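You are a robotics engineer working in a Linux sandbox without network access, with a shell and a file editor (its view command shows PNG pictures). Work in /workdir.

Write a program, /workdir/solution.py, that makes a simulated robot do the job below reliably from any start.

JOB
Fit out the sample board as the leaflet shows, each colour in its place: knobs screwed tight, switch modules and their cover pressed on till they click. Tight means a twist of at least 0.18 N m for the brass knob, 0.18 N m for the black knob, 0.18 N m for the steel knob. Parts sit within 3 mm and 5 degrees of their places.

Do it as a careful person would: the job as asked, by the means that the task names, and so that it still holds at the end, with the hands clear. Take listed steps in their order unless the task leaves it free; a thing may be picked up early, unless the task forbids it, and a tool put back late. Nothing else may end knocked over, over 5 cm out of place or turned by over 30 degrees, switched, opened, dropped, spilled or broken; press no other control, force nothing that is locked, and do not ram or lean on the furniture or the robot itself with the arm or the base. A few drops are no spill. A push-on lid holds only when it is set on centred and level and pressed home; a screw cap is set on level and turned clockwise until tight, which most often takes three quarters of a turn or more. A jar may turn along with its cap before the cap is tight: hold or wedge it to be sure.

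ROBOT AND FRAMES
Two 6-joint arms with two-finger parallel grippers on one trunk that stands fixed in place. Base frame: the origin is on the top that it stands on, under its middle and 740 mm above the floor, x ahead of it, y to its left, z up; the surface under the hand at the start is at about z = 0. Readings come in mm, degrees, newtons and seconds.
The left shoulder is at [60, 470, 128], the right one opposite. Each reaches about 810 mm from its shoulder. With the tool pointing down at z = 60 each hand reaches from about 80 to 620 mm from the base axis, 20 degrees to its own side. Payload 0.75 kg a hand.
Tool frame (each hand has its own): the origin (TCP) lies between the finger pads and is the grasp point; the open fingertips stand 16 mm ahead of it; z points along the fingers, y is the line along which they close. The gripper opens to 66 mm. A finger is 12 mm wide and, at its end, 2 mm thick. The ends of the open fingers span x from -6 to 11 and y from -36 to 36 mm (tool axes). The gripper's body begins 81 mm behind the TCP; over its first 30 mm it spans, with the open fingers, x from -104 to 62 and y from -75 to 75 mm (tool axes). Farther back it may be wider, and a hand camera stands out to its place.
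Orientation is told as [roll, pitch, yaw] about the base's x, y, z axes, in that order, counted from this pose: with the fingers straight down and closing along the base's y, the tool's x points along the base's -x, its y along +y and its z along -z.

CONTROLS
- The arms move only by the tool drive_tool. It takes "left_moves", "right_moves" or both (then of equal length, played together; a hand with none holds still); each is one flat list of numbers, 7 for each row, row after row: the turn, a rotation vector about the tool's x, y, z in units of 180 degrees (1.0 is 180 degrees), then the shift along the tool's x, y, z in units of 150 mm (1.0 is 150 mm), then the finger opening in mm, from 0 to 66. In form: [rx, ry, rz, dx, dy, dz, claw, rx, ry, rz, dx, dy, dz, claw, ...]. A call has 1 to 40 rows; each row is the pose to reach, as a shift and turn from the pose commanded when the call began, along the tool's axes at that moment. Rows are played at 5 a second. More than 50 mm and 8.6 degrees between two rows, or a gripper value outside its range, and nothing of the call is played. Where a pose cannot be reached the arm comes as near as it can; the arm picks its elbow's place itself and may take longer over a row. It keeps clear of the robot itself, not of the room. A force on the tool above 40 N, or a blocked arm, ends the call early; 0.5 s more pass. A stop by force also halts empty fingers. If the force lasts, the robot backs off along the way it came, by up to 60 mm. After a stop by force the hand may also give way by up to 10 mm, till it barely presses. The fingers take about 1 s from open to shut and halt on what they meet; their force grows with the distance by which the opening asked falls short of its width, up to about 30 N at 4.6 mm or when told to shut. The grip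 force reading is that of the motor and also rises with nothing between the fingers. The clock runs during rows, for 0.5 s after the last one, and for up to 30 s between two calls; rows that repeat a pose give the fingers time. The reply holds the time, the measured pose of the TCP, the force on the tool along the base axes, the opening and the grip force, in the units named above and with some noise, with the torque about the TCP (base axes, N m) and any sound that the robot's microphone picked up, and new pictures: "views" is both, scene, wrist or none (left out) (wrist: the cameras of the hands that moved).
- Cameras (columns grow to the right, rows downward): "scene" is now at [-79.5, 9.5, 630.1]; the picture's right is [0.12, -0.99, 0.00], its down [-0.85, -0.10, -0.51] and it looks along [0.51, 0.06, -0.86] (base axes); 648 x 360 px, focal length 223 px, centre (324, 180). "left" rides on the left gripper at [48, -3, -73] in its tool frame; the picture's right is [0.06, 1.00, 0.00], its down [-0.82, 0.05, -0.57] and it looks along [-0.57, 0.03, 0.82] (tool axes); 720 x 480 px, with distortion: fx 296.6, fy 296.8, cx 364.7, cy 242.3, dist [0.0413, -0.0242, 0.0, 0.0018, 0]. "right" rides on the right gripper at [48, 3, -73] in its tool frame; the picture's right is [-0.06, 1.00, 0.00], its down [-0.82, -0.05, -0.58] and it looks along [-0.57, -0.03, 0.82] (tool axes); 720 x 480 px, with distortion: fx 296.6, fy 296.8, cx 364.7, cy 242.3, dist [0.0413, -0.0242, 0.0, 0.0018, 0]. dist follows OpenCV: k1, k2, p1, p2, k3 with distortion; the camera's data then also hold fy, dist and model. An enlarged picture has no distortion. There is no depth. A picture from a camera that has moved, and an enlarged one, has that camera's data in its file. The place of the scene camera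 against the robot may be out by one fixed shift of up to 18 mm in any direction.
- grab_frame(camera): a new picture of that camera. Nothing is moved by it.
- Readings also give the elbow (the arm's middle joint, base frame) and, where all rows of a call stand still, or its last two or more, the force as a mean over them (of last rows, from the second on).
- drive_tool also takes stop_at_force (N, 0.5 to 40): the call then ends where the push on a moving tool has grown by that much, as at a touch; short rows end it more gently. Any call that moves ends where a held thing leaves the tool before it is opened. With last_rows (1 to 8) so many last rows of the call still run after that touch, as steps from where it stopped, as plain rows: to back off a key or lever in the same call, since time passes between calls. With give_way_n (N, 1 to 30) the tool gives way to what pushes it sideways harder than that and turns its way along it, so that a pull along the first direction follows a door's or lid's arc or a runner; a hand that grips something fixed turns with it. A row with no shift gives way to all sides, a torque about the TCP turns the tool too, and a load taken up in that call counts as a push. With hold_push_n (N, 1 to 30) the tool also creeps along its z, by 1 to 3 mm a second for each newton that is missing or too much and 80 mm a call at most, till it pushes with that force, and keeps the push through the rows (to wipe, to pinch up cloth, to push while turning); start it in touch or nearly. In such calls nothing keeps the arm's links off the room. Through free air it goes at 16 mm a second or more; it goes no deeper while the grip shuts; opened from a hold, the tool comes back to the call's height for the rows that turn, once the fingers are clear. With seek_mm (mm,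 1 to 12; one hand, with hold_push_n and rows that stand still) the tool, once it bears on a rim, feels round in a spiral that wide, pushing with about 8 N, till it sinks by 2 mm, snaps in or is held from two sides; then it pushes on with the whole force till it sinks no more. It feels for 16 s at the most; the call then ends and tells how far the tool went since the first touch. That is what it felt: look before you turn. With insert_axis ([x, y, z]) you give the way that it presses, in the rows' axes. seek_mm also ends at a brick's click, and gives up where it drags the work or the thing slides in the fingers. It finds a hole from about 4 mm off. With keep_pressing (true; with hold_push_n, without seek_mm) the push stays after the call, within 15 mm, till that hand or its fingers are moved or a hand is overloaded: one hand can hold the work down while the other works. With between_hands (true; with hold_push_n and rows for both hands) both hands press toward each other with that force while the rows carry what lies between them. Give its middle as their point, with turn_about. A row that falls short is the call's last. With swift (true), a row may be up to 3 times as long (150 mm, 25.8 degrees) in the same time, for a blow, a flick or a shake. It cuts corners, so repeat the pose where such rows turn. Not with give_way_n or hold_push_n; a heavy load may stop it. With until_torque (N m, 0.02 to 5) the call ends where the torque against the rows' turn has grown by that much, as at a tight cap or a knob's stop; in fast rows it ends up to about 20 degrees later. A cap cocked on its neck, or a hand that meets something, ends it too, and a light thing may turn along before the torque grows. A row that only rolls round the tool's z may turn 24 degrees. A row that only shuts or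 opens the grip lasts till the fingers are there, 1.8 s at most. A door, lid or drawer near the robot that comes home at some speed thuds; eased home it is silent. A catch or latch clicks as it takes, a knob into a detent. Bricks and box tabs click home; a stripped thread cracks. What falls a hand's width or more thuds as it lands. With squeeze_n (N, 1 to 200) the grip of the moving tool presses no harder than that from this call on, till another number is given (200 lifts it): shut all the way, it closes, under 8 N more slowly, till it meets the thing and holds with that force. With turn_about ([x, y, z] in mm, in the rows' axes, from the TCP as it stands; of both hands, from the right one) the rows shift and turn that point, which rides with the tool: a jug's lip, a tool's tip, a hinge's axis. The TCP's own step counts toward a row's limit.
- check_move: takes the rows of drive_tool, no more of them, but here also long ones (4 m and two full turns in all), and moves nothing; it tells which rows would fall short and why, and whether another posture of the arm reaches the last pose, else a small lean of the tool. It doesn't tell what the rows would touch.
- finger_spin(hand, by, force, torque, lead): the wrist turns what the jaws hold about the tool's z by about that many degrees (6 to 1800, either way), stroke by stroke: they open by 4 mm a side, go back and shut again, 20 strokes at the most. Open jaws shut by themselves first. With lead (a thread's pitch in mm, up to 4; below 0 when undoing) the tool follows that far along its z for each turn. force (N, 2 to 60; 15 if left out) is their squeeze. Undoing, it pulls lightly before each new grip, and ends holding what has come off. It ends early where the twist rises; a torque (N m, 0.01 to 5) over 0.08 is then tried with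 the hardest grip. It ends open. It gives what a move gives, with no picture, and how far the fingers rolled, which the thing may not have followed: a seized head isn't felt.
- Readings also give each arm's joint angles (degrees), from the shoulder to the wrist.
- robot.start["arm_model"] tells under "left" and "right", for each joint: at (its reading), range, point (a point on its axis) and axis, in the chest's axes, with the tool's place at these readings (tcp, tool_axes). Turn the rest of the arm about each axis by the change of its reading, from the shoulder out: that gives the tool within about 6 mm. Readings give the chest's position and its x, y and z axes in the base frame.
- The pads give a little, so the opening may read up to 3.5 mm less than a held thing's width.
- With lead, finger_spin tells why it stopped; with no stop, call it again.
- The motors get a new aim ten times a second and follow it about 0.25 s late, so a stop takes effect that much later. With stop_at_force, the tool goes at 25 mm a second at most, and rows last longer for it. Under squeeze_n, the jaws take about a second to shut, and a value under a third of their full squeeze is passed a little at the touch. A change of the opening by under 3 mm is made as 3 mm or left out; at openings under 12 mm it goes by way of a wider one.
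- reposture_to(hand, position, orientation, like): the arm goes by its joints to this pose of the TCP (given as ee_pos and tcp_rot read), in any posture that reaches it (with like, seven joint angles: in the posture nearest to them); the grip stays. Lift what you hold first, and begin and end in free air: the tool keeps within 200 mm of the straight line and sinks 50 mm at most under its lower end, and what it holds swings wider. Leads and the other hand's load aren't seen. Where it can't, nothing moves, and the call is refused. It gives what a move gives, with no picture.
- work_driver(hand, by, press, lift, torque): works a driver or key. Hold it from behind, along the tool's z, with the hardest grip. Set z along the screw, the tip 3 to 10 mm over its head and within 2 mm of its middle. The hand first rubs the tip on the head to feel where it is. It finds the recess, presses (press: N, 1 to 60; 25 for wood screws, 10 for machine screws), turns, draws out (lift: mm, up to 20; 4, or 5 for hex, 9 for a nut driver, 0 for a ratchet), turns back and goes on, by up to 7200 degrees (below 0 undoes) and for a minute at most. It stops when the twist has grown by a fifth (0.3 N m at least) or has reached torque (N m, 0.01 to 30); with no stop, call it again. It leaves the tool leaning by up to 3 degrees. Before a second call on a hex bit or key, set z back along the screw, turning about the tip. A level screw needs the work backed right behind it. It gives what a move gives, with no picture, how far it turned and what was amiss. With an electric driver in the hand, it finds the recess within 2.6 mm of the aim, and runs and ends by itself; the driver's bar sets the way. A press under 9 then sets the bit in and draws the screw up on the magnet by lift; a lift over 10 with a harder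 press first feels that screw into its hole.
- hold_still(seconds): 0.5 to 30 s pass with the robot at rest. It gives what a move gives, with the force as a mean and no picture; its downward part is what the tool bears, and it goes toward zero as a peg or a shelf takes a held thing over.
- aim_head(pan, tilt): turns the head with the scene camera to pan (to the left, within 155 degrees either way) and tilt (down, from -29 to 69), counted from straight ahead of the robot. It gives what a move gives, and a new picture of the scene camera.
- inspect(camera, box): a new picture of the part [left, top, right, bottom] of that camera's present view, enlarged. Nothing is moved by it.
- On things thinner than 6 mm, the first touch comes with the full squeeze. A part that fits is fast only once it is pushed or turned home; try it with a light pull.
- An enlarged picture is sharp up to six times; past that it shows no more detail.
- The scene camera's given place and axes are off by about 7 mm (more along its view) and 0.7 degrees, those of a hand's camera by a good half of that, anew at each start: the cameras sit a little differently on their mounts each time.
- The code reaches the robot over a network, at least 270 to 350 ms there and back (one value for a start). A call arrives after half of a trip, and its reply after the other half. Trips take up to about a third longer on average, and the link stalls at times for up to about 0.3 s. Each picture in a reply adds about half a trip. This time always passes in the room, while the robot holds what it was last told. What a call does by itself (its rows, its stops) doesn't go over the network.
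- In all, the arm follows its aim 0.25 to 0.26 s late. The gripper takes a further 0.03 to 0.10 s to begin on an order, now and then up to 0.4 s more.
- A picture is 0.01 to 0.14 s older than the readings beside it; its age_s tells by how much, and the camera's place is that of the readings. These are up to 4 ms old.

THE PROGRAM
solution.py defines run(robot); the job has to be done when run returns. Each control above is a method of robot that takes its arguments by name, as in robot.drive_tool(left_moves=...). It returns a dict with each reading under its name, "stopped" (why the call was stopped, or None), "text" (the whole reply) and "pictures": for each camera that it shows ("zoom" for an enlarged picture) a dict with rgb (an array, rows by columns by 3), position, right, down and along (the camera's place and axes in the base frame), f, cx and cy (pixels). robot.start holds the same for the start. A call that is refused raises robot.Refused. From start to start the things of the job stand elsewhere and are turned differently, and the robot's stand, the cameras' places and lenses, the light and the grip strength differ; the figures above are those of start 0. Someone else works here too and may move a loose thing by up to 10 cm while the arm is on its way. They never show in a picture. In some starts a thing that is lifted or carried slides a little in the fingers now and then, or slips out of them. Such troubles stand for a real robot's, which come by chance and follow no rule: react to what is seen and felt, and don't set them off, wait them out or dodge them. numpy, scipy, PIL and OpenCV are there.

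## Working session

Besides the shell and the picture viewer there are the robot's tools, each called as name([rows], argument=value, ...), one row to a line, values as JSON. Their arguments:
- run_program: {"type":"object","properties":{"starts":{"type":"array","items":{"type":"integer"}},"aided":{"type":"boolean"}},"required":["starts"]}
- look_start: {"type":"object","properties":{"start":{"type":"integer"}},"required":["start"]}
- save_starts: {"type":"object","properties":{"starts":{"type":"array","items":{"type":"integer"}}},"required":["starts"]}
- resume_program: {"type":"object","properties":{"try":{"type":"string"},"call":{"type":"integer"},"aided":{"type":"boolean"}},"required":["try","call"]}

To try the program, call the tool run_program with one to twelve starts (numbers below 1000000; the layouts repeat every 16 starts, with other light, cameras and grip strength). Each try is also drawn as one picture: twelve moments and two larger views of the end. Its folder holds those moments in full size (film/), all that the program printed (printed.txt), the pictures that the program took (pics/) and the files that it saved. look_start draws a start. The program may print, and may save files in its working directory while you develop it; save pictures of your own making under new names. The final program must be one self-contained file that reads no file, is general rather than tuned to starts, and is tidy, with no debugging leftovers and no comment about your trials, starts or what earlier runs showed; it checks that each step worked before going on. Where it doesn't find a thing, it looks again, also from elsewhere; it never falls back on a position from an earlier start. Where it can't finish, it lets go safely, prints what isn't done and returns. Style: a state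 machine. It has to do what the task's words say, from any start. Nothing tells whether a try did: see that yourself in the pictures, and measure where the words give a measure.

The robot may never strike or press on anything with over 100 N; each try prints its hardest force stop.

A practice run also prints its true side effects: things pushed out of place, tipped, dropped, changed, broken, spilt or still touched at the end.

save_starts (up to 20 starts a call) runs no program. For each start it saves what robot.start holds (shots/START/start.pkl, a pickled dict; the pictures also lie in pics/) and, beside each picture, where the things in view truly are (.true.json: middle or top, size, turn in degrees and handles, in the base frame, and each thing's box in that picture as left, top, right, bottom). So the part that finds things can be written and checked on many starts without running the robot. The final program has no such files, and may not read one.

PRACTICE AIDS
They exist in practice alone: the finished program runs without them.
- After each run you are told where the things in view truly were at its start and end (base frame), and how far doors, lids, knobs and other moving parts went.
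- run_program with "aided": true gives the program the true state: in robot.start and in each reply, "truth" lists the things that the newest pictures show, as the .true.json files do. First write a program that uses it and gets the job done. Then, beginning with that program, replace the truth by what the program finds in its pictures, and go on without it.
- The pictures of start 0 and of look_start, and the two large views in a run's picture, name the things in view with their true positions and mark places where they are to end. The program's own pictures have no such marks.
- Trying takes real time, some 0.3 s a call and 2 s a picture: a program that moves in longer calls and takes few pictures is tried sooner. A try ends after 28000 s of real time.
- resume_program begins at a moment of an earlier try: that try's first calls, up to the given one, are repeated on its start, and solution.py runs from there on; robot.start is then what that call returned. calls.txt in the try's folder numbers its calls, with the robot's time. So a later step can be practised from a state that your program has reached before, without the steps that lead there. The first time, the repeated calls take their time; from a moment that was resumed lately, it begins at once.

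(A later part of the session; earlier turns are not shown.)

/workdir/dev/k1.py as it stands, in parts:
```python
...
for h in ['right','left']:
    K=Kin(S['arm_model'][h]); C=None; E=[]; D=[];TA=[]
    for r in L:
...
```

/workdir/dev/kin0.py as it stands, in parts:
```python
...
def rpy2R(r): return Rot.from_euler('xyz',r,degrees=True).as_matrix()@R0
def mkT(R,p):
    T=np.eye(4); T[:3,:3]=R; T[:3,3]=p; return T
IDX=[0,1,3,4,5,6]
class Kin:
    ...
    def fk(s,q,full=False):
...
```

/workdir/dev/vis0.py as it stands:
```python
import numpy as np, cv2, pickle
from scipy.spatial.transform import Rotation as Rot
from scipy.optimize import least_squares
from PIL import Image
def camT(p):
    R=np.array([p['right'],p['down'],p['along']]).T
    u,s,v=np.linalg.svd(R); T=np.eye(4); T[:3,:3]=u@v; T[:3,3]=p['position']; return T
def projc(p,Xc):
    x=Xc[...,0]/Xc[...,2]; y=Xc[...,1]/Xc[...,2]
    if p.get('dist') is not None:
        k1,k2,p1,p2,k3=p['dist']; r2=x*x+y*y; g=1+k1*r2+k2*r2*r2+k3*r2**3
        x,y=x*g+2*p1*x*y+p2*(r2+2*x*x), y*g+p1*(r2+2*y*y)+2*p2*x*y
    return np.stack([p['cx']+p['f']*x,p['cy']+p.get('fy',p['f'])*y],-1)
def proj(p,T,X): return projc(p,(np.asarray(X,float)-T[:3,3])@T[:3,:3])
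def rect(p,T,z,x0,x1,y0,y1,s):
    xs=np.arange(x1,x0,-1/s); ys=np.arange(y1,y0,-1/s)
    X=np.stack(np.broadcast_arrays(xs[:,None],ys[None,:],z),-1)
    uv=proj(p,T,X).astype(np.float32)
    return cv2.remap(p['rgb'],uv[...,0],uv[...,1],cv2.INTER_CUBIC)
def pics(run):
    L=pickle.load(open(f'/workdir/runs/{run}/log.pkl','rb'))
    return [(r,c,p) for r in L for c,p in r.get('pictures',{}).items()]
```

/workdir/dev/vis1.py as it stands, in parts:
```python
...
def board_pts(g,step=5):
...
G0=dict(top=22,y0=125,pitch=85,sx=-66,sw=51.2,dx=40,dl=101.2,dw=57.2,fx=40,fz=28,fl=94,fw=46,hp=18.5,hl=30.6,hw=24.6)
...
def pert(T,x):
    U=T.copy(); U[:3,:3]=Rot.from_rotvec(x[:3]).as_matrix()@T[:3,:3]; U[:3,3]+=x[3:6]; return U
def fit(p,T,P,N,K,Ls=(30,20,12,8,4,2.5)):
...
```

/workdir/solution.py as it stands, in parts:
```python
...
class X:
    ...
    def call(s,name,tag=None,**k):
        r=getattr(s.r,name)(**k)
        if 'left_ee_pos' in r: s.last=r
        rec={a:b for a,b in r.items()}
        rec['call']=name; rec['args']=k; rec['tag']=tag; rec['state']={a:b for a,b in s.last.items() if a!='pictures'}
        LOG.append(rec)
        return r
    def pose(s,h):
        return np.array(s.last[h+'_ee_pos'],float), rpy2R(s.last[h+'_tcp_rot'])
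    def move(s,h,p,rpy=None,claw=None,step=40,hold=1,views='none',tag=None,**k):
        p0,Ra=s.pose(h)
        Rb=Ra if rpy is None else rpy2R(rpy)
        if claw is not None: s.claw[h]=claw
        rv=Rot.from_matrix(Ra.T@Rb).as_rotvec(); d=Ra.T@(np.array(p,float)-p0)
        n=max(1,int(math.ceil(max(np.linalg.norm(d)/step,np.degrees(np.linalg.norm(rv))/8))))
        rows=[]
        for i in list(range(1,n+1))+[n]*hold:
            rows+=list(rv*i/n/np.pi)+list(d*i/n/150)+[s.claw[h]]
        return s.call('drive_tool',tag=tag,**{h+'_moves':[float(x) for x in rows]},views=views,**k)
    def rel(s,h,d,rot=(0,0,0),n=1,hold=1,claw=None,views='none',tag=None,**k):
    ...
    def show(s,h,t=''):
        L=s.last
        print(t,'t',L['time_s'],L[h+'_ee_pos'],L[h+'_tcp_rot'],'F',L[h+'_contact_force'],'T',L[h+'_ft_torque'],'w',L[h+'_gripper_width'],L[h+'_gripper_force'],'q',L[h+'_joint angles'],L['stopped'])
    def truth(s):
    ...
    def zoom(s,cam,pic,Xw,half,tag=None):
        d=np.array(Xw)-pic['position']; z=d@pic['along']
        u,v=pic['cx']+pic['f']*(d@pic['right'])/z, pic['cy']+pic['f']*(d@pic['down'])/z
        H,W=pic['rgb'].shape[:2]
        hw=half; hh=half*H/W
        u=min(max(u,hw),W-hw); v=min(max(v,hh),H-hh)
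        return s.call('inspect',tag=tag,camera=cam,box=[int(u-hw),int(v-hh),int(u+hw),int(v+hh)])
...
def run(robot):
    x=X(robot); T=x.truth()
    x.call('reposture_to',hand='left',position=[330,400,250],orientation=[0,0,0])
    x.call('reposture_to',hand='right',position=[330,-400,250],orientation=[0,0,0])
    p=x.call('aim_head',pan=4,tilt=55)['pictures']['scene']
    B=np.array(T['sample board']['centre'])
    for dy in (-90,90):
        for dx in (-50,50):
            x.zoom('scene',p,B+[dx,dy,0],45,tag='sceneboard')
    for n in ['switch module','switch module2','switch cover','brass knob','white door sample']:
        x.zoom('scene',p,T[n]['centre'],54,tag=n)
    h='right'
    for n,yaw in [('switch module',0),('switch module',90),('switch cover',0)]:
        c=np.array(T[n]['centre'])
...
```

View /tmp/a.png

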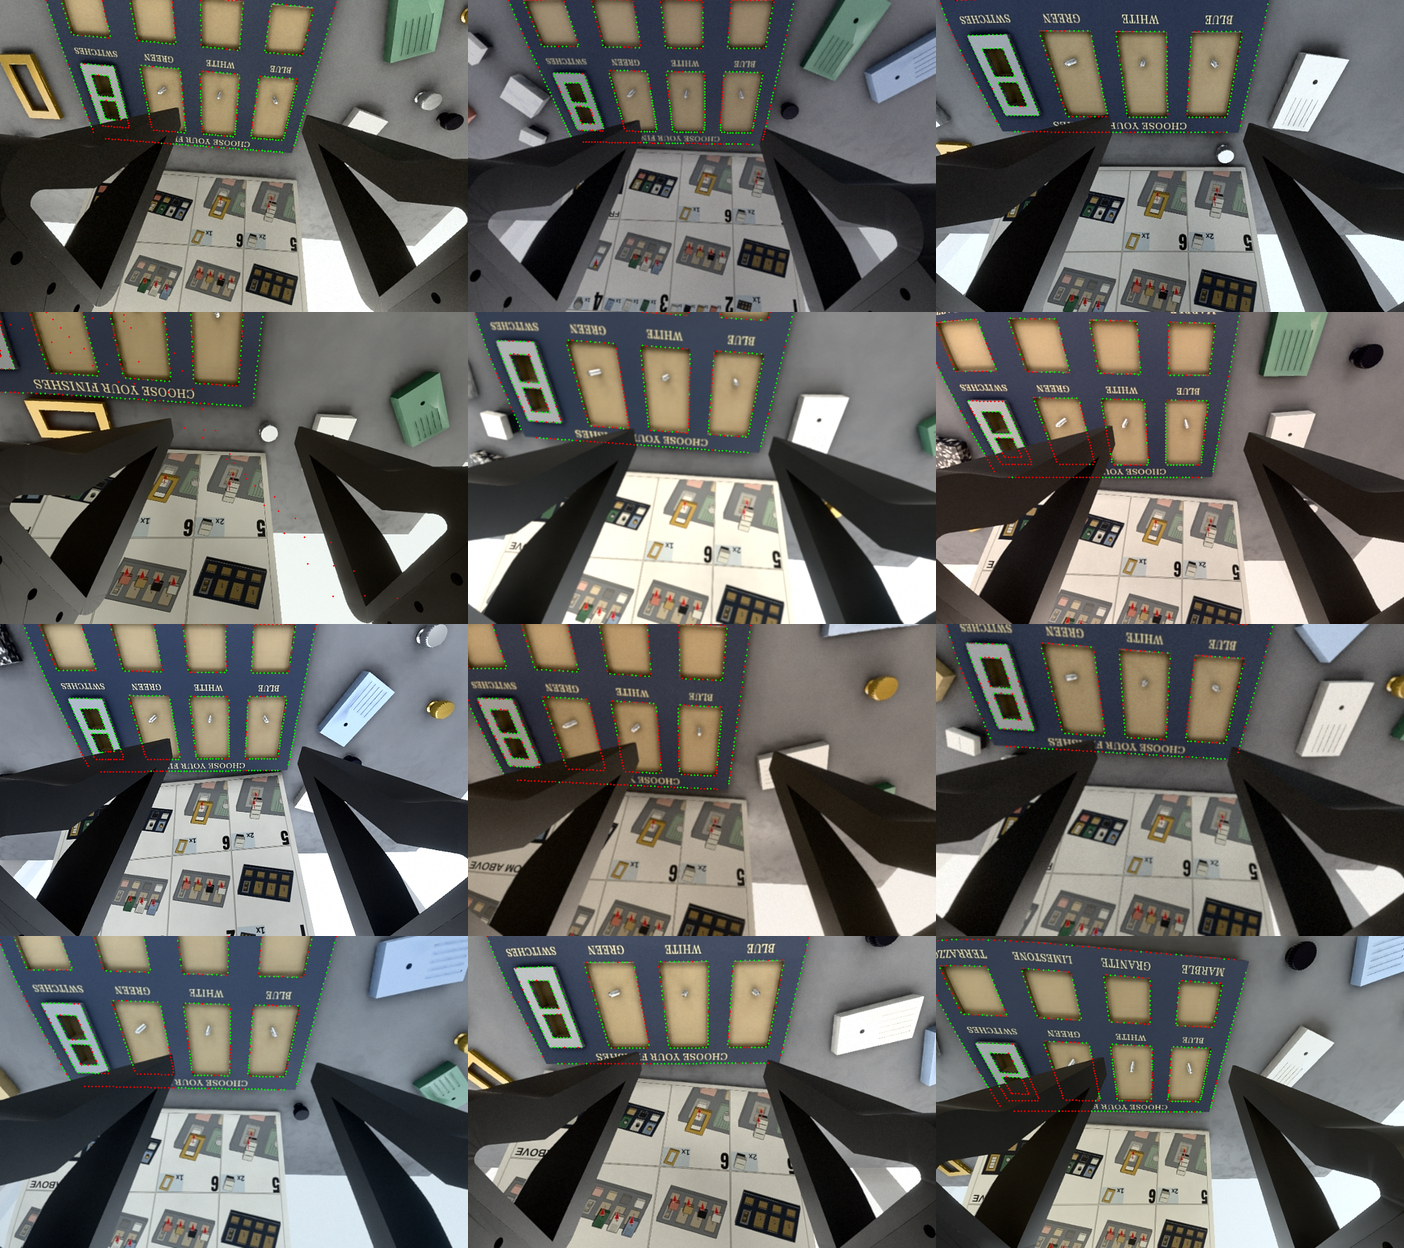

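```bash
cd /workdir/dev; cat > xlib2.py <<'EOF'
import math, json
LOG=[]
class X:
    def __init__(s,robot):
        s.r=robot; s.last=robot.start; s.claw={'left':66,'right':66}
        s.K={h:Kin(robot.start['arm_model'][h]) for h in s.claw}
        s.C={};s.qc={}
        LOG.append(dict(robot.start,call='start',tag='start',args={},state={a:b for a,b in s.last.items() if a!='pictures'},qc={}))
    def call(s,name,tag=None,**k):
        r=getattr(s.r,name)(**k)
        if 'left_ee_pos' in r: s.last=r
        rec={a:b for a,b in r.items()}
        rec['call']=name; rec['args']=k; rec['tag']=tag; rec['state']={a:b for a,b in s.last.items() if a!='pictures'}; rec['qc']=dict(s.qc)
        LOG.append(rec)
        return r
    def pose(s,h): return mkT(rpy2R(s.last[h+'_tcp_rot']),s.last[h+'_ee_pos'])
    def qread(s,h): return np.radians(np.array(s.last[h+'_joint angles'])[IDX])
    def q(s,h): return s.K[h].ik(s.pose(h),s.qread(h))
    def repost(s,h,p,rpy):
        r=s.call('reposture_to',hand=h,position=list(p),orientation=list(rpy))
        s.C[h]=mkT(rpy2R(rpy),p); s.qc[h]=s.K[h].ik(s.C[h],s.qread(h)); LOG[-1]['qc']=dict(s.qc)
    def ik(s,h,p,rpy):
        sg=1 if h=='left' else -1
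        a=-sg*math.atan2(p[1]-sg*470,p[0]-60)
        q=np.array([a,0,1.6,0,1.5,(a+sg*math.radians(rpy[2])+np.pi)%(2*np.pi)-np.pi])
        T=mkT(rpy2R(rpy),p)
        try: q=s.K[h].ik(T,q)
        except Exception: return None
        if np.linalg.norm(s.K[h].fk(q)[0][:3,3]-p)>.01: return None
        d=np.degrees(q)
        if (d<[-170,-100,28,-170,-100,-170]).any() or (d>[170,66,170,170,122,170]).any(): return None
        return q
    def play(s,h,qs,claw=None,views='none',tag=None,**k):
        if claw is not None: s.claw[h]=claw
        rows=[]
        for q in qs:
            T=s.K[h].fk(q)[0]; D=np.linalg.inv(s.C[h])@T
            rows+=list(Rot.from_matrix(D[:3,:3]).as_rotvec()/np.pi)+list(D[:3,3]/150)+[s.claw[h]]
        s.C[h]=T; s.qc[h]=np.array(q)
        r=s.call('drive_tool',tag=tag,**{h+'_moves':[float(x) for x in rows]},views=views,**k)
        LOG[-1]['qs']=np.array(qs); LOG[-1]['hand']=h
        return r
    def goq(s,h,q,hold=1,**k):
        q0=s.qc[h]; n=1
        while True:
            qs=[q0+(q-q0)*i/n for i in range(n+1)]; Ts=[s.K[h].fk(a)[0] for a in qs]
            if all(np.linalg.norm(a[:3,3]-b[:3,3])<40 and Rot.from_matrix(a[:3,:3].T@b[:3,:3]).magnitude()<.145 for a,b in zip(Ts,Ts[1:])): break
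            n+=1+n//4
        qs=qs[1:]+[q]*hold
        while len(qs)>40: s.play(h,qs[:36]); qs=qs[36:]
        return s.play(h,qs,**k)
    def go(s,h,p,rpy,**k): return s.goq(h,s.ik(h,np.array(p,float),rpy),**k)
    def show(s,h,t=''):
        L=s.last
        print(t,'t',L['time_s'],L[h+'_ee_pos'],L[h+'_tcp_rot'],'F',L[h+'_contact_force'],'T',L[h+'_ft_torque'],'w',L[h+'_gripper_width'],L[h+'_gripper_force'],'dq',np.degrees(s.qc[h]-s.q(h)),L['stopped'])
    def truth(s):
        T={}
        for t in s.r.start['truth']:
            n=t['name']
            if n in T: n+='2'
            T[n]=t
        return T
    def zoom(s,cam,pic,Xw,half,tag=None):
        d=np.array(Xw)-pic['position']; z=d@pic['along']
        u,v=pic['cx']+pic['f']*(d@pic['right'])/z, pic['cy']+pic['f']*(d@pic['down'])/z
        H,W=pic['rgb'].shape[:2]
        hw=half; hh=half*H/W
        u=min(max(u,hw),W-hw); v=min(max(v,hh),H-hh)
        return s.call('inspect',tag=tag,camera=cam,box=[int(u-hw),int(v-hh),int(u+hw),int(v+hh)])
def dump():
    pickle.dump(LOG,open('log.pkl','wb'))
EOF
cat > e2.py <<'EOF'
def run(robot):
    x=X(robot); T=x.truth(); rng=np.random.default_rng(1)
    x.repost('left',[300,520,280],[0,0,0]); x.repost('right',[300,-520,280],[0,0,0])
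    p=x.call('aim_head',pan=0,tilt=58,tag='scene')['pictures']['scene']
    B=np.array(T['sample board']['centre'])
    x.zoom('scene',p,[B[0]+250,B[1],110],p['f']*.36,tag='leaflet')
    for c in ([470,260,0],[470,-260,0],[170,260,0],[170,-260,0]):
        x.zoom('scene',p,c,p['f']*.5,tag='tile')
    for h,sg in (('left',1),('right',-1)):
        n=0
        while n<14:
            far=n>=9
            P=np.array([rng.uniform(130,B[0]+40),sg*rng.uniform(-60,220),rng.uniform(120,220)]) if not far else np.array([rng.uniform(100,560),sg*rng.uniform(330,450),rng.uniform(140,220)])
            if far and P[0]>450 and abs(P[1]-B[1])<350: continue
            if np.hypot(P[0],P[1])<190 or np.hypot(P[0]-60,P[1]-sg*470)<200: continue
            d=B-P; yaw=np.degrees(np.arctan2(d[1],d[0]))+rng.uniform(-25,25)
            rpy=[rng.uniform(-10,10),rng.uniform(-10,10),yaw] if n%3==2 else [0,0,yaw]
            q=x.ik(h,P,rpy)
            if q is None: continue
            x.goq(h,q,views='wrist',tag='cal',hold=2); x.show(h); n+=1
        x.go(h,[300,sg*520,280],[0,0,0])
        x.go(h,[300,sg*420,200],[0,0,0])
        for w in (66,50,27,0):
            x.goq(h,x.qc[h],claw=w,hold=5,views='wrist',tag='finger')
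        x.go(h,[300,sg*520,280],[0,0,0],claw=66)
    dump()
EOF
cat kin0.py xlib2.py e2.py > ../solution.py
```

```text
(no output)
```

run_program(starts=[1,4,9,15], aided=true)

```text
start 1: the program ran to its end; ended at 122 s after 50 calls; force stops 0; side effects: none; picture: runs/005_start1/film.png
truly, at the start (base frame, mm): marble sample middle [397.0, -199.0, 10.0], turned -50.0 degrees; granite sample middle [148.0, -32.0, 10.0], turned 162.0 degrees; limestone sample middle [209.0, -205.0, 10.0], turned -153.0 degrees; terrazzo sample middle [425.0, -354.0, 10.0], turned -59.0 degrees; blue door sample middle [345.0, 407.0, 9.0], turned 38.0 degrees; white door sample middle [103.0, 68.0, 9.0], turned 3.0 degrees; green door sample middle [307.0, 291.0, 9.0], turned -109.0 degrees; brass knob middle [562.0, 418.0, 13.0], turned -32.0 degrees; black knob middle [412.0, 247.0, 13.0], turned 76.0 degrees; steel knob middle [166.0, 295.0, 13.0], turned -97.0 degrees; switch module middle [473.0, -219.0, 14.0], turned 143.0 degrees; switch module middle [321.0, -235.0, 14.0], turned -145.0 degrees; switch cover middle [261.0, -350.0, 5.0], turned 169.0 degrees; sample board middle [360.0, 35.0, 23.0], turned -90.0 degrees; leaflet middle [604.0, 56.0, 133.0], turned -92.0 degrees
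truly, at the end (base frame, mm): marble sample middle [397.0, -199.0, 10.0], turned -50.0 degrees; granite sample middle [148.0, -32.0, 10.0], turned 162.0 degrees; limestone sample middle [209.0, -205.0, 10.0], turned -153.0 degrees; terrazzo sample middle [425.0, -354.0, 10.0], turned -59.0 degrees; blue door sample middle [345.0, 407.0, 9.0], turned 38.0 degrees; white door sample middle [103.0, 68.0, 9.0], turned 3.0 degrees; green door sample middle [307.0, 291.0, 9.0], turned -109.0 degrees; brass knob middle [562.0, 418.0, 13.0], turned -32.0 degrees; black knob middle [412.0, 247.0, 13.0], turned 76.0 degrees; steel knob middle [166.0, 295.0, 13.0], turned -97.0 degrees; switch module middle [473.0, -219.0, 14.0], turned 143.0 degrees; switch module middle [321.0, -235.0, 14.0], turned -145.0 degrees; switch cover middle [261.0, -350.0, 5.0], turned 169.0 degrees
 [476.7, 433.4, 184.5] [4.0, -6.3, -119.1] F [-3.9, -0.3, -1.5] T [0.02, -0.05, 0.04] w 66.1 0.0 dq [-0.49 -0.4  -1.01  0.18  0.04 -0.68] None
 t 47.8 [417.7, 349.1, 163.0] [-1.4, -0.5, -125.3] F [3.0, -1.0, 0.9] T [0.0, 0.05, -0.04] w 66.1 0.0 dq [-0.31 -1.34  0.02 -0.08 -0.17 -0.09] None
 t 50.4 [392.6, 373.0, 190.7] [-1.3, 0.6, -88.3] F [1.5, -0.4, 1.3] T [-0.05, -0.03, 0.02] w 66.1 0.1 dq [-0.46 -1.46  0.29  0.17 -0.25  0.27] None
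 t 70.3 [247.0, -184.1, 178.9] [0.2, 0.3, 77.4] F [0.5, 0.9, 0.8] T [-0.05, 0.01, -0.03] w 66.1 0.0 dq [ 0.24 -0.22 -0.58 -0.08  0.45 -0.32] None
 t 72.3 [220.9, -95.7, 134.3] [-0.1, 1.4, 67.6] F [-1.2, -2.3, -0.7] T [0.0, 0.05, 0.06] w 66.1 0.0 dq [-0.04 -0.46 -0.42  0.12 -0.53 -0.01] None
 t 75.3 [197.1, -17.2, 118.0] [3.9, 4.5, 3.9] F [-1.1, -2.8, -1.8] T [0.07, -0.05, 0.04] w 66.1 0.0 dq [ 0.37 -0.49 -1.    0.01 -0.03  0.54] None
 t 78.8 [307.7, -68.2, 167.8] [0.5, 1.4, 80.8] F [-2.8, -2.1, -1.6] T [0.04, -0.04, -0.04] w 66.1 0.1 dq [-0.19 -0.89 -0.67  0.07  0.08 -0.21] None
 t 80.8 [323.4, -43.8, 154.5] [0.0, 1.5, 60.2] F [-1.9, -2.9, -0.1] T [-0.01, -0.02, 0.0] w 66.1 0.1 dq [-0.19 -0.58 -1.01  0.05  0.09  0.3 ] None
 t 82.8 [216.6, -26.1, 163.6] [4.8, 7.3, 47.2] F [2.5, 3.3, -0.3] T [0.03, 0.0, -0.01] w 66.1 0.0 dq [ 0.06 -1.87  0.26  0.16 -0.07  0.41] None
 t 85.4 [333.6, -102.0, 198.0] [1.4, 1.4, 89.4] F [2.6, 2.8, 0.3] T [-0.02, 0.04, -0.04] w 66.1 0.0 dq [-0.4  -2.13  0.62 -0.31 -0.44 -0.54] None
 t 89.6 [266.7, 35.6, 159.5] [-1.5, 0.3, -16.4] F [-2.0, -6.2, -1.2] T [0.04, -0.04, 0.05] w 66.1 0.1 dq [ 0.32 -0.55 -0.81 -0.15 -0.16  0.31] None
 t 92.6 [208.3, -153.0, 161.9] [8.4, -0.5, 34.2] F [1.7, 3.3, -0.3] T [-0.04, 0.0, 0.0] w 66.1 0.1 dq [-0.49 -1.75  0.    0.2   0.09 -0.48] None
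 t 96.2 [431.2, -352.6, 164.4] [1.3, 0.3, 87.9] F [-2.3, 0.3, -1.3] T [0.01, -0.03, -0.04] w 66.1 0.1 dq [-0.19  0.03 -1.41 -0.16  0.05 -0.16] None
 t 98.4 [483.6, -375.1, 209.1] [1.2, -0.2, 113.3] F [-1.6, -1.5, -1.9] T [0.0, -0.05, -0.03] w 66.1 0.0 dq [-0.33 -0.21 -1.41  0.03  0.39 -0.42] None
 t 100.4 [418.9, -389.8, 154.2] [10.1, -5.7, 93.2] F [3.8, 0.6, 0.0] T [-0.02, 0.02, 0.03] w 66.1 0.1 dq [-0.52 -1.35 -0.35  0.17  0.39  0.18] None
 t 102.5 [549.2, -418.3, 155.9] [1.2, -0.9, 120.0] F [-4.0, -1.0, -1.4] T [0.07, -0.02, -0.02] w 66.1 0.0 dq [-0.24 -0.   -2.47 -0.33  1.01 -0.41] None
 t 105.5 [278.0, -377.3, 177.2] [0.4, 0.6, 54.1] F [1.4, -0.8, 0.6] T [-0.03, 0.04, 0.04] w 66.1 0.1 dq [ 0.63 -0.98  0.18 -0.03  0.08  0.56] None

start 4: the program ran to its end; ended at 129 s after 50 calls; force stops 0; side effects: none; picture: runs/005_start4/film.png
truly, at the start (base frame, mm): marble sample middle [348.0, -282.0, 10.0], turned -9.0 degrees; granite sample middle [500.0, -295.0, 10.0], turned -111.0 degrees; limestone sample middle [356.0, -370.0, 10.0], turned 81.0 degrees; terrazzo sample middle [128.0, -229.0, 10.0], turned 102.0 degrees; blue door sample middle [131.0, 160.0, 9.0], turned 173.0 degrees; white door sample middle [393.0, 234.0, 9.0], turned -87.0 degrees; green door sample middle [362.0, 439.0, 9.0], turned -138.0 degrees; brass knob middle [534.0, 320.0, 13.0], turned -5.0 degrees; black knob middle [172.0, 268.0, 13.0], turned -110.0 degrees; steel knob middle [533.0, 276.0, 13.0], turned -2.0 degrees; switch module middle [412.0, -231.0, 14.0], turned 80.0 degrees; switch module middle [268.0, -335.0, 14.0], turned 6.0 degrees; switch cover middle [222.0, -495.0, 5.0], turned 147.0 degrees; sample board middle [310.0, -15.0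, 23.0], turned -90.0 degrees; leaflet middle [587.0, 1.0, 133.0], turned -90.0 degrees
truly, at the end (base frame, mm): marble sample middle [348.0, -282.0, 10.0], turned -9.0 degrees; granite sample middle [500.0, -295.0, 10.0], turned -111.0 degrees; limestone sample middle [356.0, -370.0, 10.0], turned 81.0 degrees; terrazzo sample middle [128.0, -229.0, 10.0], turned 102.0 degrees; blue door sample middle [131.0, 160.0, 9.0], turned 173.0 degrees; white door sample middle [393.0, 234.0, 9.0], turned -87.0 degrees; green door sample middle [362.0, 439.0, 9.0], turned -138.0 degrees; brass knob middle [534.0, 320.0, 13.0], turned -5.0 degrees; black knob middle [172.0, 268.0, 13.0], turned -110.0 degrees; steel knob middle [533.0, 276.0, 13.0], turned -2.0 degrees; switch module middle [412.0, -231.0, 14.0], turned 80.0 degrees; switch module middle [268.0, -335.0, 14.0], turned 6.0 degrees; switch cover middle [222.0, -495.0, 5.0], turned 147.0 degrees
] [-7.0, 2.4, -112.6] F [2.7, 0.0, 0.2] T [0.02, -0.03, -0.01] w 66.0 0.0 dq [ 0.3  -1.23 -0.12 -0.07  0.03  0.54] None
 t 45.0 [466.6, 447.0, 145.8] [-1.6, -0.2, -109.9] F [-2.4, 0.2, -0.3] T [0.0, 0.01, 0.04] w 66.0 0.1 dq [ 0.03 -0.57 -0.43  0.27 -0.59 -0.2 ] None
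 t 47.3 [509.5, 383.4, 180.2] [-1.0, -0.7, -140.3] F [-1.0, 0.2, -0.4] T [-0.01, 0.05, 0.02] w 66.0 0.1 dq [ 0.24 -0.39 -0.73  0.09 -0.09 -0.23] None
 t 70.3 [274.1, -201.1, 196.2] [0.9, 0.9, 98.8] F [-1.3, -1.8, -0.4] T [-0.02, 0.02, -0.02] w 66.0 0.2 dq [-0.17  0.07 -1.33  0.05 -0.01 -0.75] None
 t 75.4 [277.8, -11.4, 187.3] [-1.5, 0.1, -24.5] F [-1.7, -4.0, -1.5] T [0.05, -0.03, 0.03] w 66.0 0.0 dq [ 0.41 -0.75 -0.56 -0.08 -0.19  0.52] None
 t 78.0 [279.9, 9.5, 150.4] [-5.6, -2.4, -66.0] F [-1.3, -2.7, -0.9] T [0.0, 0.0, 0.01] w 66.0 0.2 dq [-0.23 -0.49 -0.95  0.1   0.25  0.33] None
 t 82.3 [154.5, -117.5, 147.7] [-1.0, 1.3, 43.8] F [0.1, 2.6, 0.3] T [0.03, 0.01, -0.03] w 66.0 0.1 dq [ 0.09 -1.52 -0.13  0.18  0.02 -0.54] None
 t 84.6 [271.6, -62.9, 198.9] [-0.1, 1.4, 58.0] F [-1.9, -2.4, -1.7] T [0.0, -0.01, -0.05] w 66.0 0.1 dq [-0.12 -0.35 -0.97 -0.01 -0.08 -0.41] None
 t 86.6 [305.2, -37.8, 166.5] [9.9, -3.5, 69.9] F [-2.8, -3.9, -1.0] T [-0.07, 0.02, -0.01] w 66.0 0.1 dq [-0.33 -0.46 -0.67  0.43 -0.36 -0.52] None
 t 90.3 [187.5, 36.5, 136.0] [-1.3, 0.1, -10.4] F [-0.3, -3.5, -1.8] T [0.01, 0.02, 0.04] w 66.0 0.2 dq [ 0.19 -0.47 -1.05 -0.01  0.22  0.45] None
 t 93.0 [282.2, 22.3, 145.6] [-1.3, -0.7, -59.5] F [-3.0, -4.6, -1.2] T [-0.02, -0.01, 0.03] w 66.0 0.1 dq [ 0.01 -0.51 -1.39 -0.18  0.44  0.25] None
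 t 98.2 [274.7, -66.6, 162.9] [4.8, -0.9, 74.5] F [1.6, 3.1, 0.5] T [-0.02, -0.03, -0.01] w 66.0 0.0 dq [-0.33 -1.58 -0.59  0.2   0.38 -0.16] None
 t 101.9 [304.0, -373.3, 144.2] [1.1, 0.7, 74.8] F [2.1, 0.2, 0.4] T [-0.01, 0.03, -0.03] w 66.0 0.1 dq [-0.27 -0.79 -0.19 -0.1  -0.32 -0.02] None
 t 104.6 [360.1, -445.5, 195.6] [1.2, -0.2, 111.6] F [-2.0, -0.8, -0.8] T [0.03, -0.05, -0.03] w 66.0 0.1 dq [-0.39  0.02 -1.26  0.16  0.03 -0.66] None
 t 106.8 [445.7, -403.4, 206.3] [1.3, -8.9, 118.6] F [-2.4, -0.9, -2.0] T [-0.01, -0.05, -0.02] w 66.0 0.0 dq [ 0.17 -0.17 -1.18  0.07  0.05 -0.33] None
 t 109.1 [324.3, -357.7, 145.4] [1.1, 0.4, 92.8] F [1.1, 1.0, 1.0] T [-0.01, 0.04, -0.01] w 66.0 0.1 dq [ 0.37 -0.83 -0.21 -0.01 -0.13  0.39] None
 t 111.5 [457.4, -364.0, 193.9] [1.4, -0.3, 114.5] F [-2.4, -0.5, -1.4] T [-0.02, -0.06, -0.01] w 66.0 0.0 dq [-0.29 -0.41 -0.89 -0.06 -0.12 -0.4 ] None

start 9: the program ran to its end; ended at 123 s after 50 calls; force stops 0; side effects: none; picture: runs/005_start9/film.png
truly, at the start (base frame, mm): marble sample middle [159.0, -28.0, 10.0], turned -58.0 degrees; granite sample middle [72.0, -285.0, 10.0], turned 40.0 degrees; limestone sample middle [486.0, -342.0, 10.0], turned 95.0 degrees; terrazzo sample middle [464.0, -491.0, 10.0], turned -28.0 degrees; blue door sample middle [302.0, 275.0, 9.0], turned 14.0 degrees; white door sample middle [520.0, 270.0, 9.0], turned 111.0 degrees; green door sample middle [482.0, 424.0, 9.0], turned 144.0 degrees; brass knob middle [394.0, 397.0, 13.0], turned -37.0 degrees; black knob middle [532.0, 185.0, 13.0], turned 166.0 degrees; steel knob middle [201.0, 59.0, 13.0], turned 89.0 degrees; switch module middle [225.0, -444.0, 14.0], turned -130.0 degrees; switch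 module middle [576.0, -357.0, 14.0], turned -51.0 degrees; switch cover middle [181.0, -293.0, 5.0], turned 168.0 degrees; sample board middle [360.0, -15.0, 23.0], turned -90.0 degrees; leaflet middle [636.0, -61.0, 133.0], turned -91.0 degrees
truly, at the end (base frame, mm): marble sample middle [159.0, -28.0, 10.0], turned -58.0 degrees; granite sample middle [72.0, -285.0, 10.0], turned 40.0 degrees; limestone sample middle [486.0, -342.0, 10.0], turned 95.0 degrees; terrazzo sample middle [464.0, -491.0, 10.0], turned -28.0 degrees; blue door sample middle [302.0, 275.0, 9.0], turned 14.0 degrees; white door sample middle [520.0, 270.0, 9.0], turned 111.0 degrees; green door sample middle [482.0, 424.0, 9.0], turned 144.0 degrees; brass knob middle [394.0, 397.0, 13.0], turned -37.0 degrees; black knob middle [532.0, 185.0, 13.0], turned 166.0 degrees; steel knob middle [201.0, 59.0, 13.0], turned 89.0 degrees; switch module middle [225.0, -444.0, 14.0], turned -130.0 degrees; switch module middle [576.0, -357.0, 14.0], turned -51.0 degrees; switch cover middle [181.0, -293.0, 5.0], turned 168.0 degrees
40.4, 350.6, 168.7] [-3.0, 1.8, -97.0] F [-3.9, 1.4, -1.4] T [-0.02, -0.01, -0.03] w 65.9 0.0 dq [ 0.27 -0.26 -1.5  -0.18  0.31  0.15] None
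 t 44.2 [482.3, 435.5, 181.7] [-1.7, -0.5, -117.5] F [3.1, -0.6, 0.9] T [0.01, 0.05, 0.04] w 65.9 0.2 dq [-0.17 -1.78  0.38  0.2  -0.36 -0.33] None
 t 46.3 [457.3, 355.3, 193.4] [-1.6, -0.7, -126.0] F [2.0, -0.9, -0.6] T [-0.02, -0.03, -0.02] w 65.9 0.1 dq [ 0.19 -2.04  0.3  -0.11 -0.    0.17] None
 t 70.5 [315.2, 5.6, 151.2] [-1.2, -0.7, -54.2] F [-2.5, -4.8, -2.0] T [0.0, -0.01, 0.03] w 65.9 0.2 dq [ 0.05  0.47 -2.51  0.1   0.65  0.54] None
 t 74.1 [203.5, -58.7, 116.6] [-1.4, 1.3, 21.5] F [0.9, 3.5, 0.1] T [-0.01, 0.01, -0.04] w 65.9 0.0 dq [ 0.39 -1.94  0.14 -0.07 -0.12  0.17] None
 t 76.1 [231.0, -143.0, 177.2] [6.8, 4.0, 41.6] F [1.1, 1.7, -0.1] T [0.03, 0.04, -0.02] w 65.9 0.0 dq [-0.3  -1.   -0.33  0.13 -0.06 -0.44] None
 t 78.8 [346.8, -36.5, 164.2] [-0.2, 1.4, 46.2] F [-1.9, -3.7, -0.8] T [0.01, -0.01, 0.0] w 65.9 0.0 dq [-0.11 -0.63 -0.85 -0.05  0.07 -0.26] None
 t 81.5 [202.9, -152.0, 182.8] [-1.0, 1.1, 22.2] F [1.7, 2.5, -0.1] T [-0.04, -0.01, -0.01] w 65.9 0.0 dq [ 0.4  -1.68  0.62 -0.03 -0.42  0.34] None
 t 83.5 [228.4, -58.7, 180.5] [0.5, 7.6, 16.7] F [-0.9, -2.9, -1.2] T [-0.02, -0.01, 0.02] w 65.9 0.1 dq [-0.42 -0.71 -0.12  0.22 -0.64  0.1 ] None
 t 85.5 [323.6, -40.3, 155.1] [-0.6, 1.4, 31.9] F [-2.7, -3.5, -0.8] T [0.03, -0.02, -0.04] w 65.9 0.2 dq [-0.33 -1.39  0.48 -0.09 -0.61 -0.59] None
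 t 87.6 [215.2, -25.4, 162.4] [-1.5, 1.4, 28.8] F [1.5, 3.0, 0.5] T [0.0, 0.0, 0.02] w 65.9 0.0 dq [-0.12 -2.2   0.53  0.18 -0.38  0.13] None
 t 90.6 [338.9, -159.3, 183.6] [9.3, 5.3, 86.6] F [2.4, 1.9, 0.0] T [0.01, -0.07, -0.01] w 65.9 0.0 dq [-0.32 -1.64 -0.07  0.17 -0.01 -0.56] None
 t 93.2 [328.9, -340.6, 174.3] [0.9, 0.9, 70.3] F [1.9, 1.2, 0.9] T [-0.01, 0.02, 0.0] w 65.9 0.1 dq [ 0.13 -0.68 -0.24 -0.01 -0.35  0.04] None
 t 95.3 [433.0, -355.9, 167.4] [1.4, 0.4, 89.4] F [-2.3, -1.2, -0.9] T [-0.01, -0.06, -0.04] w 65.9 0.1 dq [ 0.3  -0.09 -0.66 -0.04 -0.7   0.18] None
 t 97.5 [484.8, -378.1, 209.4] [5.1, 0.2, 115.4] F [-3.2, -0.7, -1.7] T [0.05, -0.03, -0.03] w 65.9 0.0 dq [ 0.09 -0.31 -1.24  0.03  0.3  -0.13] None
 t 100.5 [240.9, -378.5, 213.9] [0.3, 0.8, 56.8] F [1.0, 0.9, 1.2] T [-0.02, 0.01, -0.02] w 65.9 0.1 dq [-0.03 -0.28 -0.08  0.14 -0.49 -0.28] None
 t 104.2 [550.0, -420.7, 160.9] [1.2, -0.4, 122.3] F [-4.4, 0.1, -0.7] T [0.03, -0.02, 0.0] w 65.9 0.0 dq [-0.16  0.06 -1.61  0.18  0.3  -0.54] None

start 15: the program ran to its end; ended at 128 s after 50 calls; force stops 0; side effects: none; picture: runs/005_start15/film.png
truly, at the start (base frame, mm): marble sample middle [273.0, -434.0, 10.0], turned 46.0 degrees; granite sample middle [143.0, -307.0, 10.0], turned 71.0 degrees; limestone sample middle [267.0, -230.0, 10.0], turned 137.0 degrees; terrazzo sample middle [274.0, -321.0, 10.0], turned -171.0 degrees; blue door sample middle [266.0, 405.0, 9.0], turned -38.0 degrees; white door sample middle [510.0, 314.0, 9.0], turned 107.0 degrees; green door sample middle [196.0, 289.0, 9.0], turned -88.0 degrees; brass knob middle [108.0, 248.0, 13.0], turned 43.0 degrees; black knob middle [424.0, 34.0, 13.0], turned 5.0 degrees; steel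 knob middle [302.0, 251.0, 13.0], turned 179.0 degrees; switch module middle [-6.0, -310.0, 14.0], turned -127.0 degrees; switch module middle [416.0, -59.0, 14.0], turned 72.0 degrees; switch cover middle [417.0, -364.0, 5.0], turned -129.0 degrees; sample board middle [260.0, 35.0, 23.0], turned -90.0 degrees; leaflet middle [554.0, 35.0, 133.0], turned -90.0 degrees
truly, at the end (base frame, mm): marble sample middle [273.0, -434.0, 10.0], turned 46.0 degrees; granite sample middle [143.0, -307.0, 10.0], turned 71.0 degrees; limestone sample middle [267.0, -230.0, 10.0], turned 137.0 degrees; terrazzo sample middle [274.0, -321.0, 10.0], turned -171.0 degrees; blue door sample middle [266.0, 405.0, 9.0], turned -38.0 degrees; white door sample middle [510.0, 314.0, 9.0], turned 107.0 degrees; green door sample middle [196.0, 289.0, 9.0], turned -88.0 degrees; brass knob middle [108.0, 248.0, 13.0], turned 43.0 degrees; black knob middle [424.0, 34.0, 13.0], turned 5.0 degrees; steel knob middle [302.0, 251.0, 13.0], turned 179.0 degrees; switch module middle [-6.0, -310.0, 14.0], turned -127.0 degrees; switch module middle [416.0, -59.0, 14.0], turned 72.0 degrees; switch cover middle [417.0, -364.0, 5.0], turned -129.0 degrees
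[321.2, 436.5, 168.1] [-10.5, 3.5, -94.6] F [3.4, -0.2, 0.3] T [0.06, 0.02, -0.05] w 66.1 0.0 dq [-0.18 -0.8  -0.42 -0.03  0.24  0.1 ] None
 t 51.8 [519.1, 426.5, 202.2] [-1.4, -0.5, -115.3] F [-3.1, -0.7, -1.1] T [0.02, -0.04, 0.04] w 66.1 0.1 dq [-0.38 -0.27 -1.25  0.01  0.03 -0.74] None
 t 53.9 [418.8, 350.8, 162.5] [-1.5, -0.9, -140.8] F [2.4, -1.1, 0.3] T [0.04, 0.05, 0.04] w 66.1 0.0 dq [-0.08 -1.62  0.29  0.04 -0.42 -0.52] None
 t 76.6 [236.8, -51.1, 184.2] [0.4, 1.3, 81.9] F [-1.4, -3.2, -0.9] T [0.0, 0.0, -0.03] w 66.1 0.1 dq [ 0.15 -0.05 -1.53 -0.05  0.22 -0.31] None
 t 78.8 [201.2, -182.4, 177.3] [0.7, 1.4, 91.2] F [0.5, 2.5, -0.1] T [-0.04, 0.0, -0.03] w 66.1 0.0 dq [-0.39 -1.11  0.05  0.02 -0.51 -0.13] None
 t 80.8 [186.7, -98.9, 131.9] [-4.7, -3.4, 85.4] F [-0.3, -2.6, -0.6] T [-0.07, 0.04, -0.01] w 66.1 0.1 dq [ 0.15 -0.11 -1.3  -0.15 -0.09  0.3 ] None
 t 83.3 [245.3, 22.1, 148.8] [-0.8, 1.0, 40.9] F [-1.9, -5.0, -0.6] T [0.0, -0.01, 0.02] w 66.1 0.1 dq [-0.35 -0.24 -1.28  0.23  0.26  0.37] None
 t 86.3 [242.0, -67.2, 163.3] [1.0, 1.8, 97.9] F [-0.7, 0.1, -0.8] T [0.03, -0.05, 0.0] w 66.1 0.1 dq [-0.2  -1.73 -0.39  0.11  0.06  0.07] None
 t 88.3 [256.8, -43.6, 156.4] [-7.5, -4.9, 78.3] F [0.0, 1.5, 1.1] T [0.0, 0.02, 0.02] w 66.1 0.0 dq [ 0.5  -0.95 -0.12 -0.15  0.02  0.27] None
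 t 90.8 [227.3, -210.4, 189.8] [0.7, 1.0, 97.4] F [0.7, 2.0, 0.7] T [0.0, 0.0, -0.02] w 66.1 0.0 dq [-0.35 -1.17 -0.26  0.11  0.22 -0.16] None
 t 92.8 [259.2, -112.2, 203.5] [0.8, 1.2, 99.0] F [-1.6, -2.9, -1.4] T [0.03, -0.01, 0.02] w 66.1 0.0 dq [ 0.3  -0.16 -1.37  0.11  0.09  0.18] None
 t 94.8 [263.5, -24.8, 186.9] [-6.1, 10.3, 95.1] F [-0.7, -2.0, -0.8] T [-0.01, 0.03, 0.05] w 66.1 0.0 dq [ 0.23 -0.26 -1.52 -0.37  0.55  0.31] None
 t 98.4 [283.3, -363.5, 203.5] [0.6, 0.9, 75.0] F [1.8, 1.0, 1.5] T [-0.01, 0.0, 0.01] w 66.1 0.0 dq [-0.78 -0.67 -0.26  0.29 -0.11 -0.57] None
 t 101.0 [431.8, -352.2, 165.4] [1.4, 0.3, 101.3] F [-1.7, -0.3, -0.8] T [-0.01, -0.02, -0.04] w 66.1 0.0 dq [-0.37 -0.13 -1.    0.14 -0.29 -0.29] None
 t 102.9 [481.5, -373.8, 213.1] [5.0, -0.1, 125.1] F [-3.5, -0.1, -1.5] T [0.0, -0.06, -0.03] w 66.1 0.1 dq [-0.5   0.14 -1.2  -0.11 -0.2  -0.53] None
 t 105.9 [241.2, -379.8, 213.0] [0.5, 0.6, 72.8] F [2.5, 0.3, 0.6] T [-0.02, -0.04, 0.05] w 66.1 0.2 dq [ 0.38 -0.17 -0.32  0.09 -0.28  0.6 ] None
 t 109.5 [550.0, -419.6, 159.3] [1.3, -0.8, 129.7] F [-3.0, -0.4, -1.7] T [-0.04, 0.0, -0.03] w 66.1 0.1 dq [-0.24 -0.21 -1.48  0.06  0.16 -0.47] None
```

```bash
cd /workdir; ls runs; cut -c1-200 runs/005*/printed.txt | head -16
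```

```text
002_start1
003_start0
004_start0
005_start1
005_start15
005_start4
005_start9
 t 11.6 [268.4, 210.6, 132.4] [0.1, 0.6, -39.4] F [0.3, -1.7, 1.0] T [-0.01, 0.04, 0.03] w 66.1 0.0 dq [ 0.52  0.1  -0.53 -0.03 -0.18  0.57] None
 t 14.2 [214.5, 62.9, 192.7] [1.0, 0.7, -13.9] F [-1.4, 2.6, -0.9] T [-0.01, 0.0, -0.03] w 66.1 0.2 dq [ 0.24 -0.08 -1.82 -0.01  0.68  0.44] None
 t 16.0 [212.7, 69.2, 121.5] [-4.5, -3.3, -16.7] F [1.0, -4.4, 0.1] T [0.03, 0.04, 0.05] w 66.1 0.1 dq [ 0.33 -1.53 -0.05 -0.29 -0.44 -0.01] None
 t 19.6 [329.5, 20.2, 159.8] [1.2, -0.6, 54.5] F [-2.6, 3.9, -2.2] T [-0.01, -0.03, -0.01] w 66.1 0.1 dq [-0.22 -0.2  -1.33  0.07  0.19  0.35] None
 t 25.6 [389.9, 141.0, 158.0] [-1.9, 0.8, -116.4] F [3.0, -3.6, 0.3] T [-0.01, 0.02, 0.05] w 66.1 0.0 dq [-0.21 -2.09  0.16  0.15 -0.13 -0.35] None
 t 28.6 [174.5, 212.3, 168.4] [2.3, 6.9, -62.8] F [1.2, -2.4, 0.4] T [-0.03, 0.01, -0.01] w 66.1 0.1 dq [ 0.42 -0.97  0.29 -0.22 -0.64  0.65] None
 t 30.8 [293.3, 200.1, 115.9] [-0.5, 1.4, -66.8] F [-1.9, 1.4, -1.3] T [0.03, 0.05, 0.0] w 66.1 0.1 dq [ 0.1  -0.75 -0.69 -0.05 -0.04  0.07] None
 t 34.4 [288.9, 17.2, 195.0] [1.4, 0.3, 17.8] F [-2.0, 3.8, -2.1] T [-0.01, -0.06, -0.04] w 66.1 0.0 dq [ 0.13  0.39 -2.44 -0.08  0.62  0.39] None
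 t 37.4 [263.5, 151.0, 125.5] [4.1, 7.0, -35.4] F [1.5, -2.0, 0.5] T [0.03, 0.01, 0.07] w 66.1 0.1 dq [-0.47 -0.89 -0.71 -0.15  0.26 -0.54] None
 t 41.6 [500.3, 387.4, 152.6] [-1.1, -0.7, -136.6] F [-2.7, 1.5, -0.7] T [0.01, -0.05, 0.03] w 66.1 0.0 dq [-0.01 -0.54 -0.99  0.08  0.22 -0.21] None
 t 43.8 [395.7, 417.4, 199.3] [-1.4, -0.2, -106.8] F [2.5, -1.2, 1.6] T [0.04, 0.06, 0.0] w 66.1 0.0 dq [ 0.14 -0.78 -0.57 -0.01 -0.07  0.49] None
 t 45.8 [476.7, 433.4, 184.5] [4.0, -6.3, -119.1] F [-3.9, -0.3, -1.5] T [0.02, -0.05, 0.04] w 66.1 0.0 dq [-0.49 -0.4  -1.01  0.18  0.04 -0.68] None
 t 47.8 [417.7, 349.1, 163.0] [-1.4, -0.5, -125.3] F [3.0, -1.0, 0.9] T [0.0, 0.05, -0.04] w 66.1 0.0 dq [-0.31 -1.34  0.02 -0.08 -0.17 -0.09] None
 t 50.4 [392.6, 373.0, 190.7] [-1.3, 0.6, -88.3] F [1.5, -0.4, 1.3] T [-0.05, -0.03, 0.02] w 66.1 0.1 dq [-0.46 -1.46  0.29  0.17 -0.25  0.27] None
 t 70.3 [247.0, -184.1, 178.9] [0.2, 0.3, 77.4] F [0.5, 0.9, 0.8] T [-0.05, 0.01, -0.03] w 66.1 0.0 dq [ 0.24 -0.22 -0.58 -0.08  0.45 -0.32] None
 t 72.3 [220.9, -95.7, 134.3] [-0.1, 1.4, 67.6] F [-1.2, -2.3, -0.7] T [0.0, 0.05, 0.06] w 66.1 0.0 dq [-0.04 -0.46 -0.42  0.12 -0.53 -0.01] None
```

```bash
cd /workdir/dev; cat > m3.py <<'EOF'
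from vis1 import *
from kin0 import *
P,N,K=board_pts(G0); out=[]
for s in (1,4,9,15):
    L=pickle.load(open(f'../runs/005_start{s}/log.pkl','rb'))
    B=[t for t in L[0]['truth'] if t['name']=='sample board'][0]['centre']; B=np.array([B[0],B[1],0])
    for h in ('left','right'):
        kin=Kin(L[0]['arm_model'][h]); prev=None
        for r in L:
            if r['tag'] in('cal',) and h in r['pictures']:
                p=r['pictures'][h]; T0=camT(p); T0[:3,3]-=B
                best=fit(p,T0,P,N,K)
                if prev is not None:
                    b=fit(p,T0@prev,P,N,K)
                    if b[1]>best[1]: best=b
                T,n,rms,o=best
                M=mkT(rpy2R(r[h+'_tcp_rot']),r[h+'_ee_pos'])
                if n>200:
                    prev=np.linalg.inv(T0)@T
                    q=kin.ik(M,np.radians(np.array(r[h+'_joint angles'])[IDX]))
                    out.append(dict(s=s,h=h,T=T,T0=T0,B=B,M=M,q=q,qc=r['qc'][h],qs=r['qs'],kin=kin,o=o,p={k:v for k,v in p.items() if k!='rgb'},n=n))
                else: print('few',s,h,n)
pickle.dump(out,open('/tmp/cal.pkl','wb'))
keys=[k for k in G0 if k not in('top',)]
def res(x):
    g=dict(G0); g.update(zip(keys,x)); Pp=board_pts(g)[0]; R=[]
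    for d in out[::2]:
        i,q,n=d['o']; f=lambda y:((proj(d['p'],pert(d['T'],y),Pp[i])-q)*n).sum(1)
        r=f(np.zeros(6)); J=np.array([(f(np.eye(6)[k]*1e-4)-r)/1e-4 for k in range(6)]).T
        R.append(r-J@np.linalg.lstsq(J,r,rcond=None)[0])
    return np.concatenate(R)
s=least_squares(res,[G0[k] for k in keys]); print(dict(zip(keys,s.x.round(2).tolist())),np.std(s.fun))
d=out[0]; Mt=np.linalg.inv(d['M'])@mkT(d['T0'][:3,:3],d['T0'][:3,3]+d['B']); print(np.round(Mt,4).tolist())
EOF
python3 m3.py
```

```text
few 9 left 151
few 9 left 160
few 9 left 121
few 9 left 175
few 15 left 152
few 15 left 149
few 15 left 110
few 15 left 170
few 15 left 104
{'y0': 124.79, 'pitch': 84.9, 'sx': -66.15, 'sw': 51.6, 'dx': 39.87, 'dl': 101.72, 'dw': 57.57, 'fx': 39.89, 'fz': 28.46, 'fl': 94.23, 'fw': 46.23, 'hp': 18.47, 'hl': 30.19, 'hw': 24.34} 0.29315411165915245
[[0.0603, -0.817, -0.5735, 47.5989], [0.9982, 0.0488, 0.0355, -3.5219], [-0.001, -0.5746, 0.8184, -73.7119], [0.0, 0.0, 0.0, 1.0]]
```

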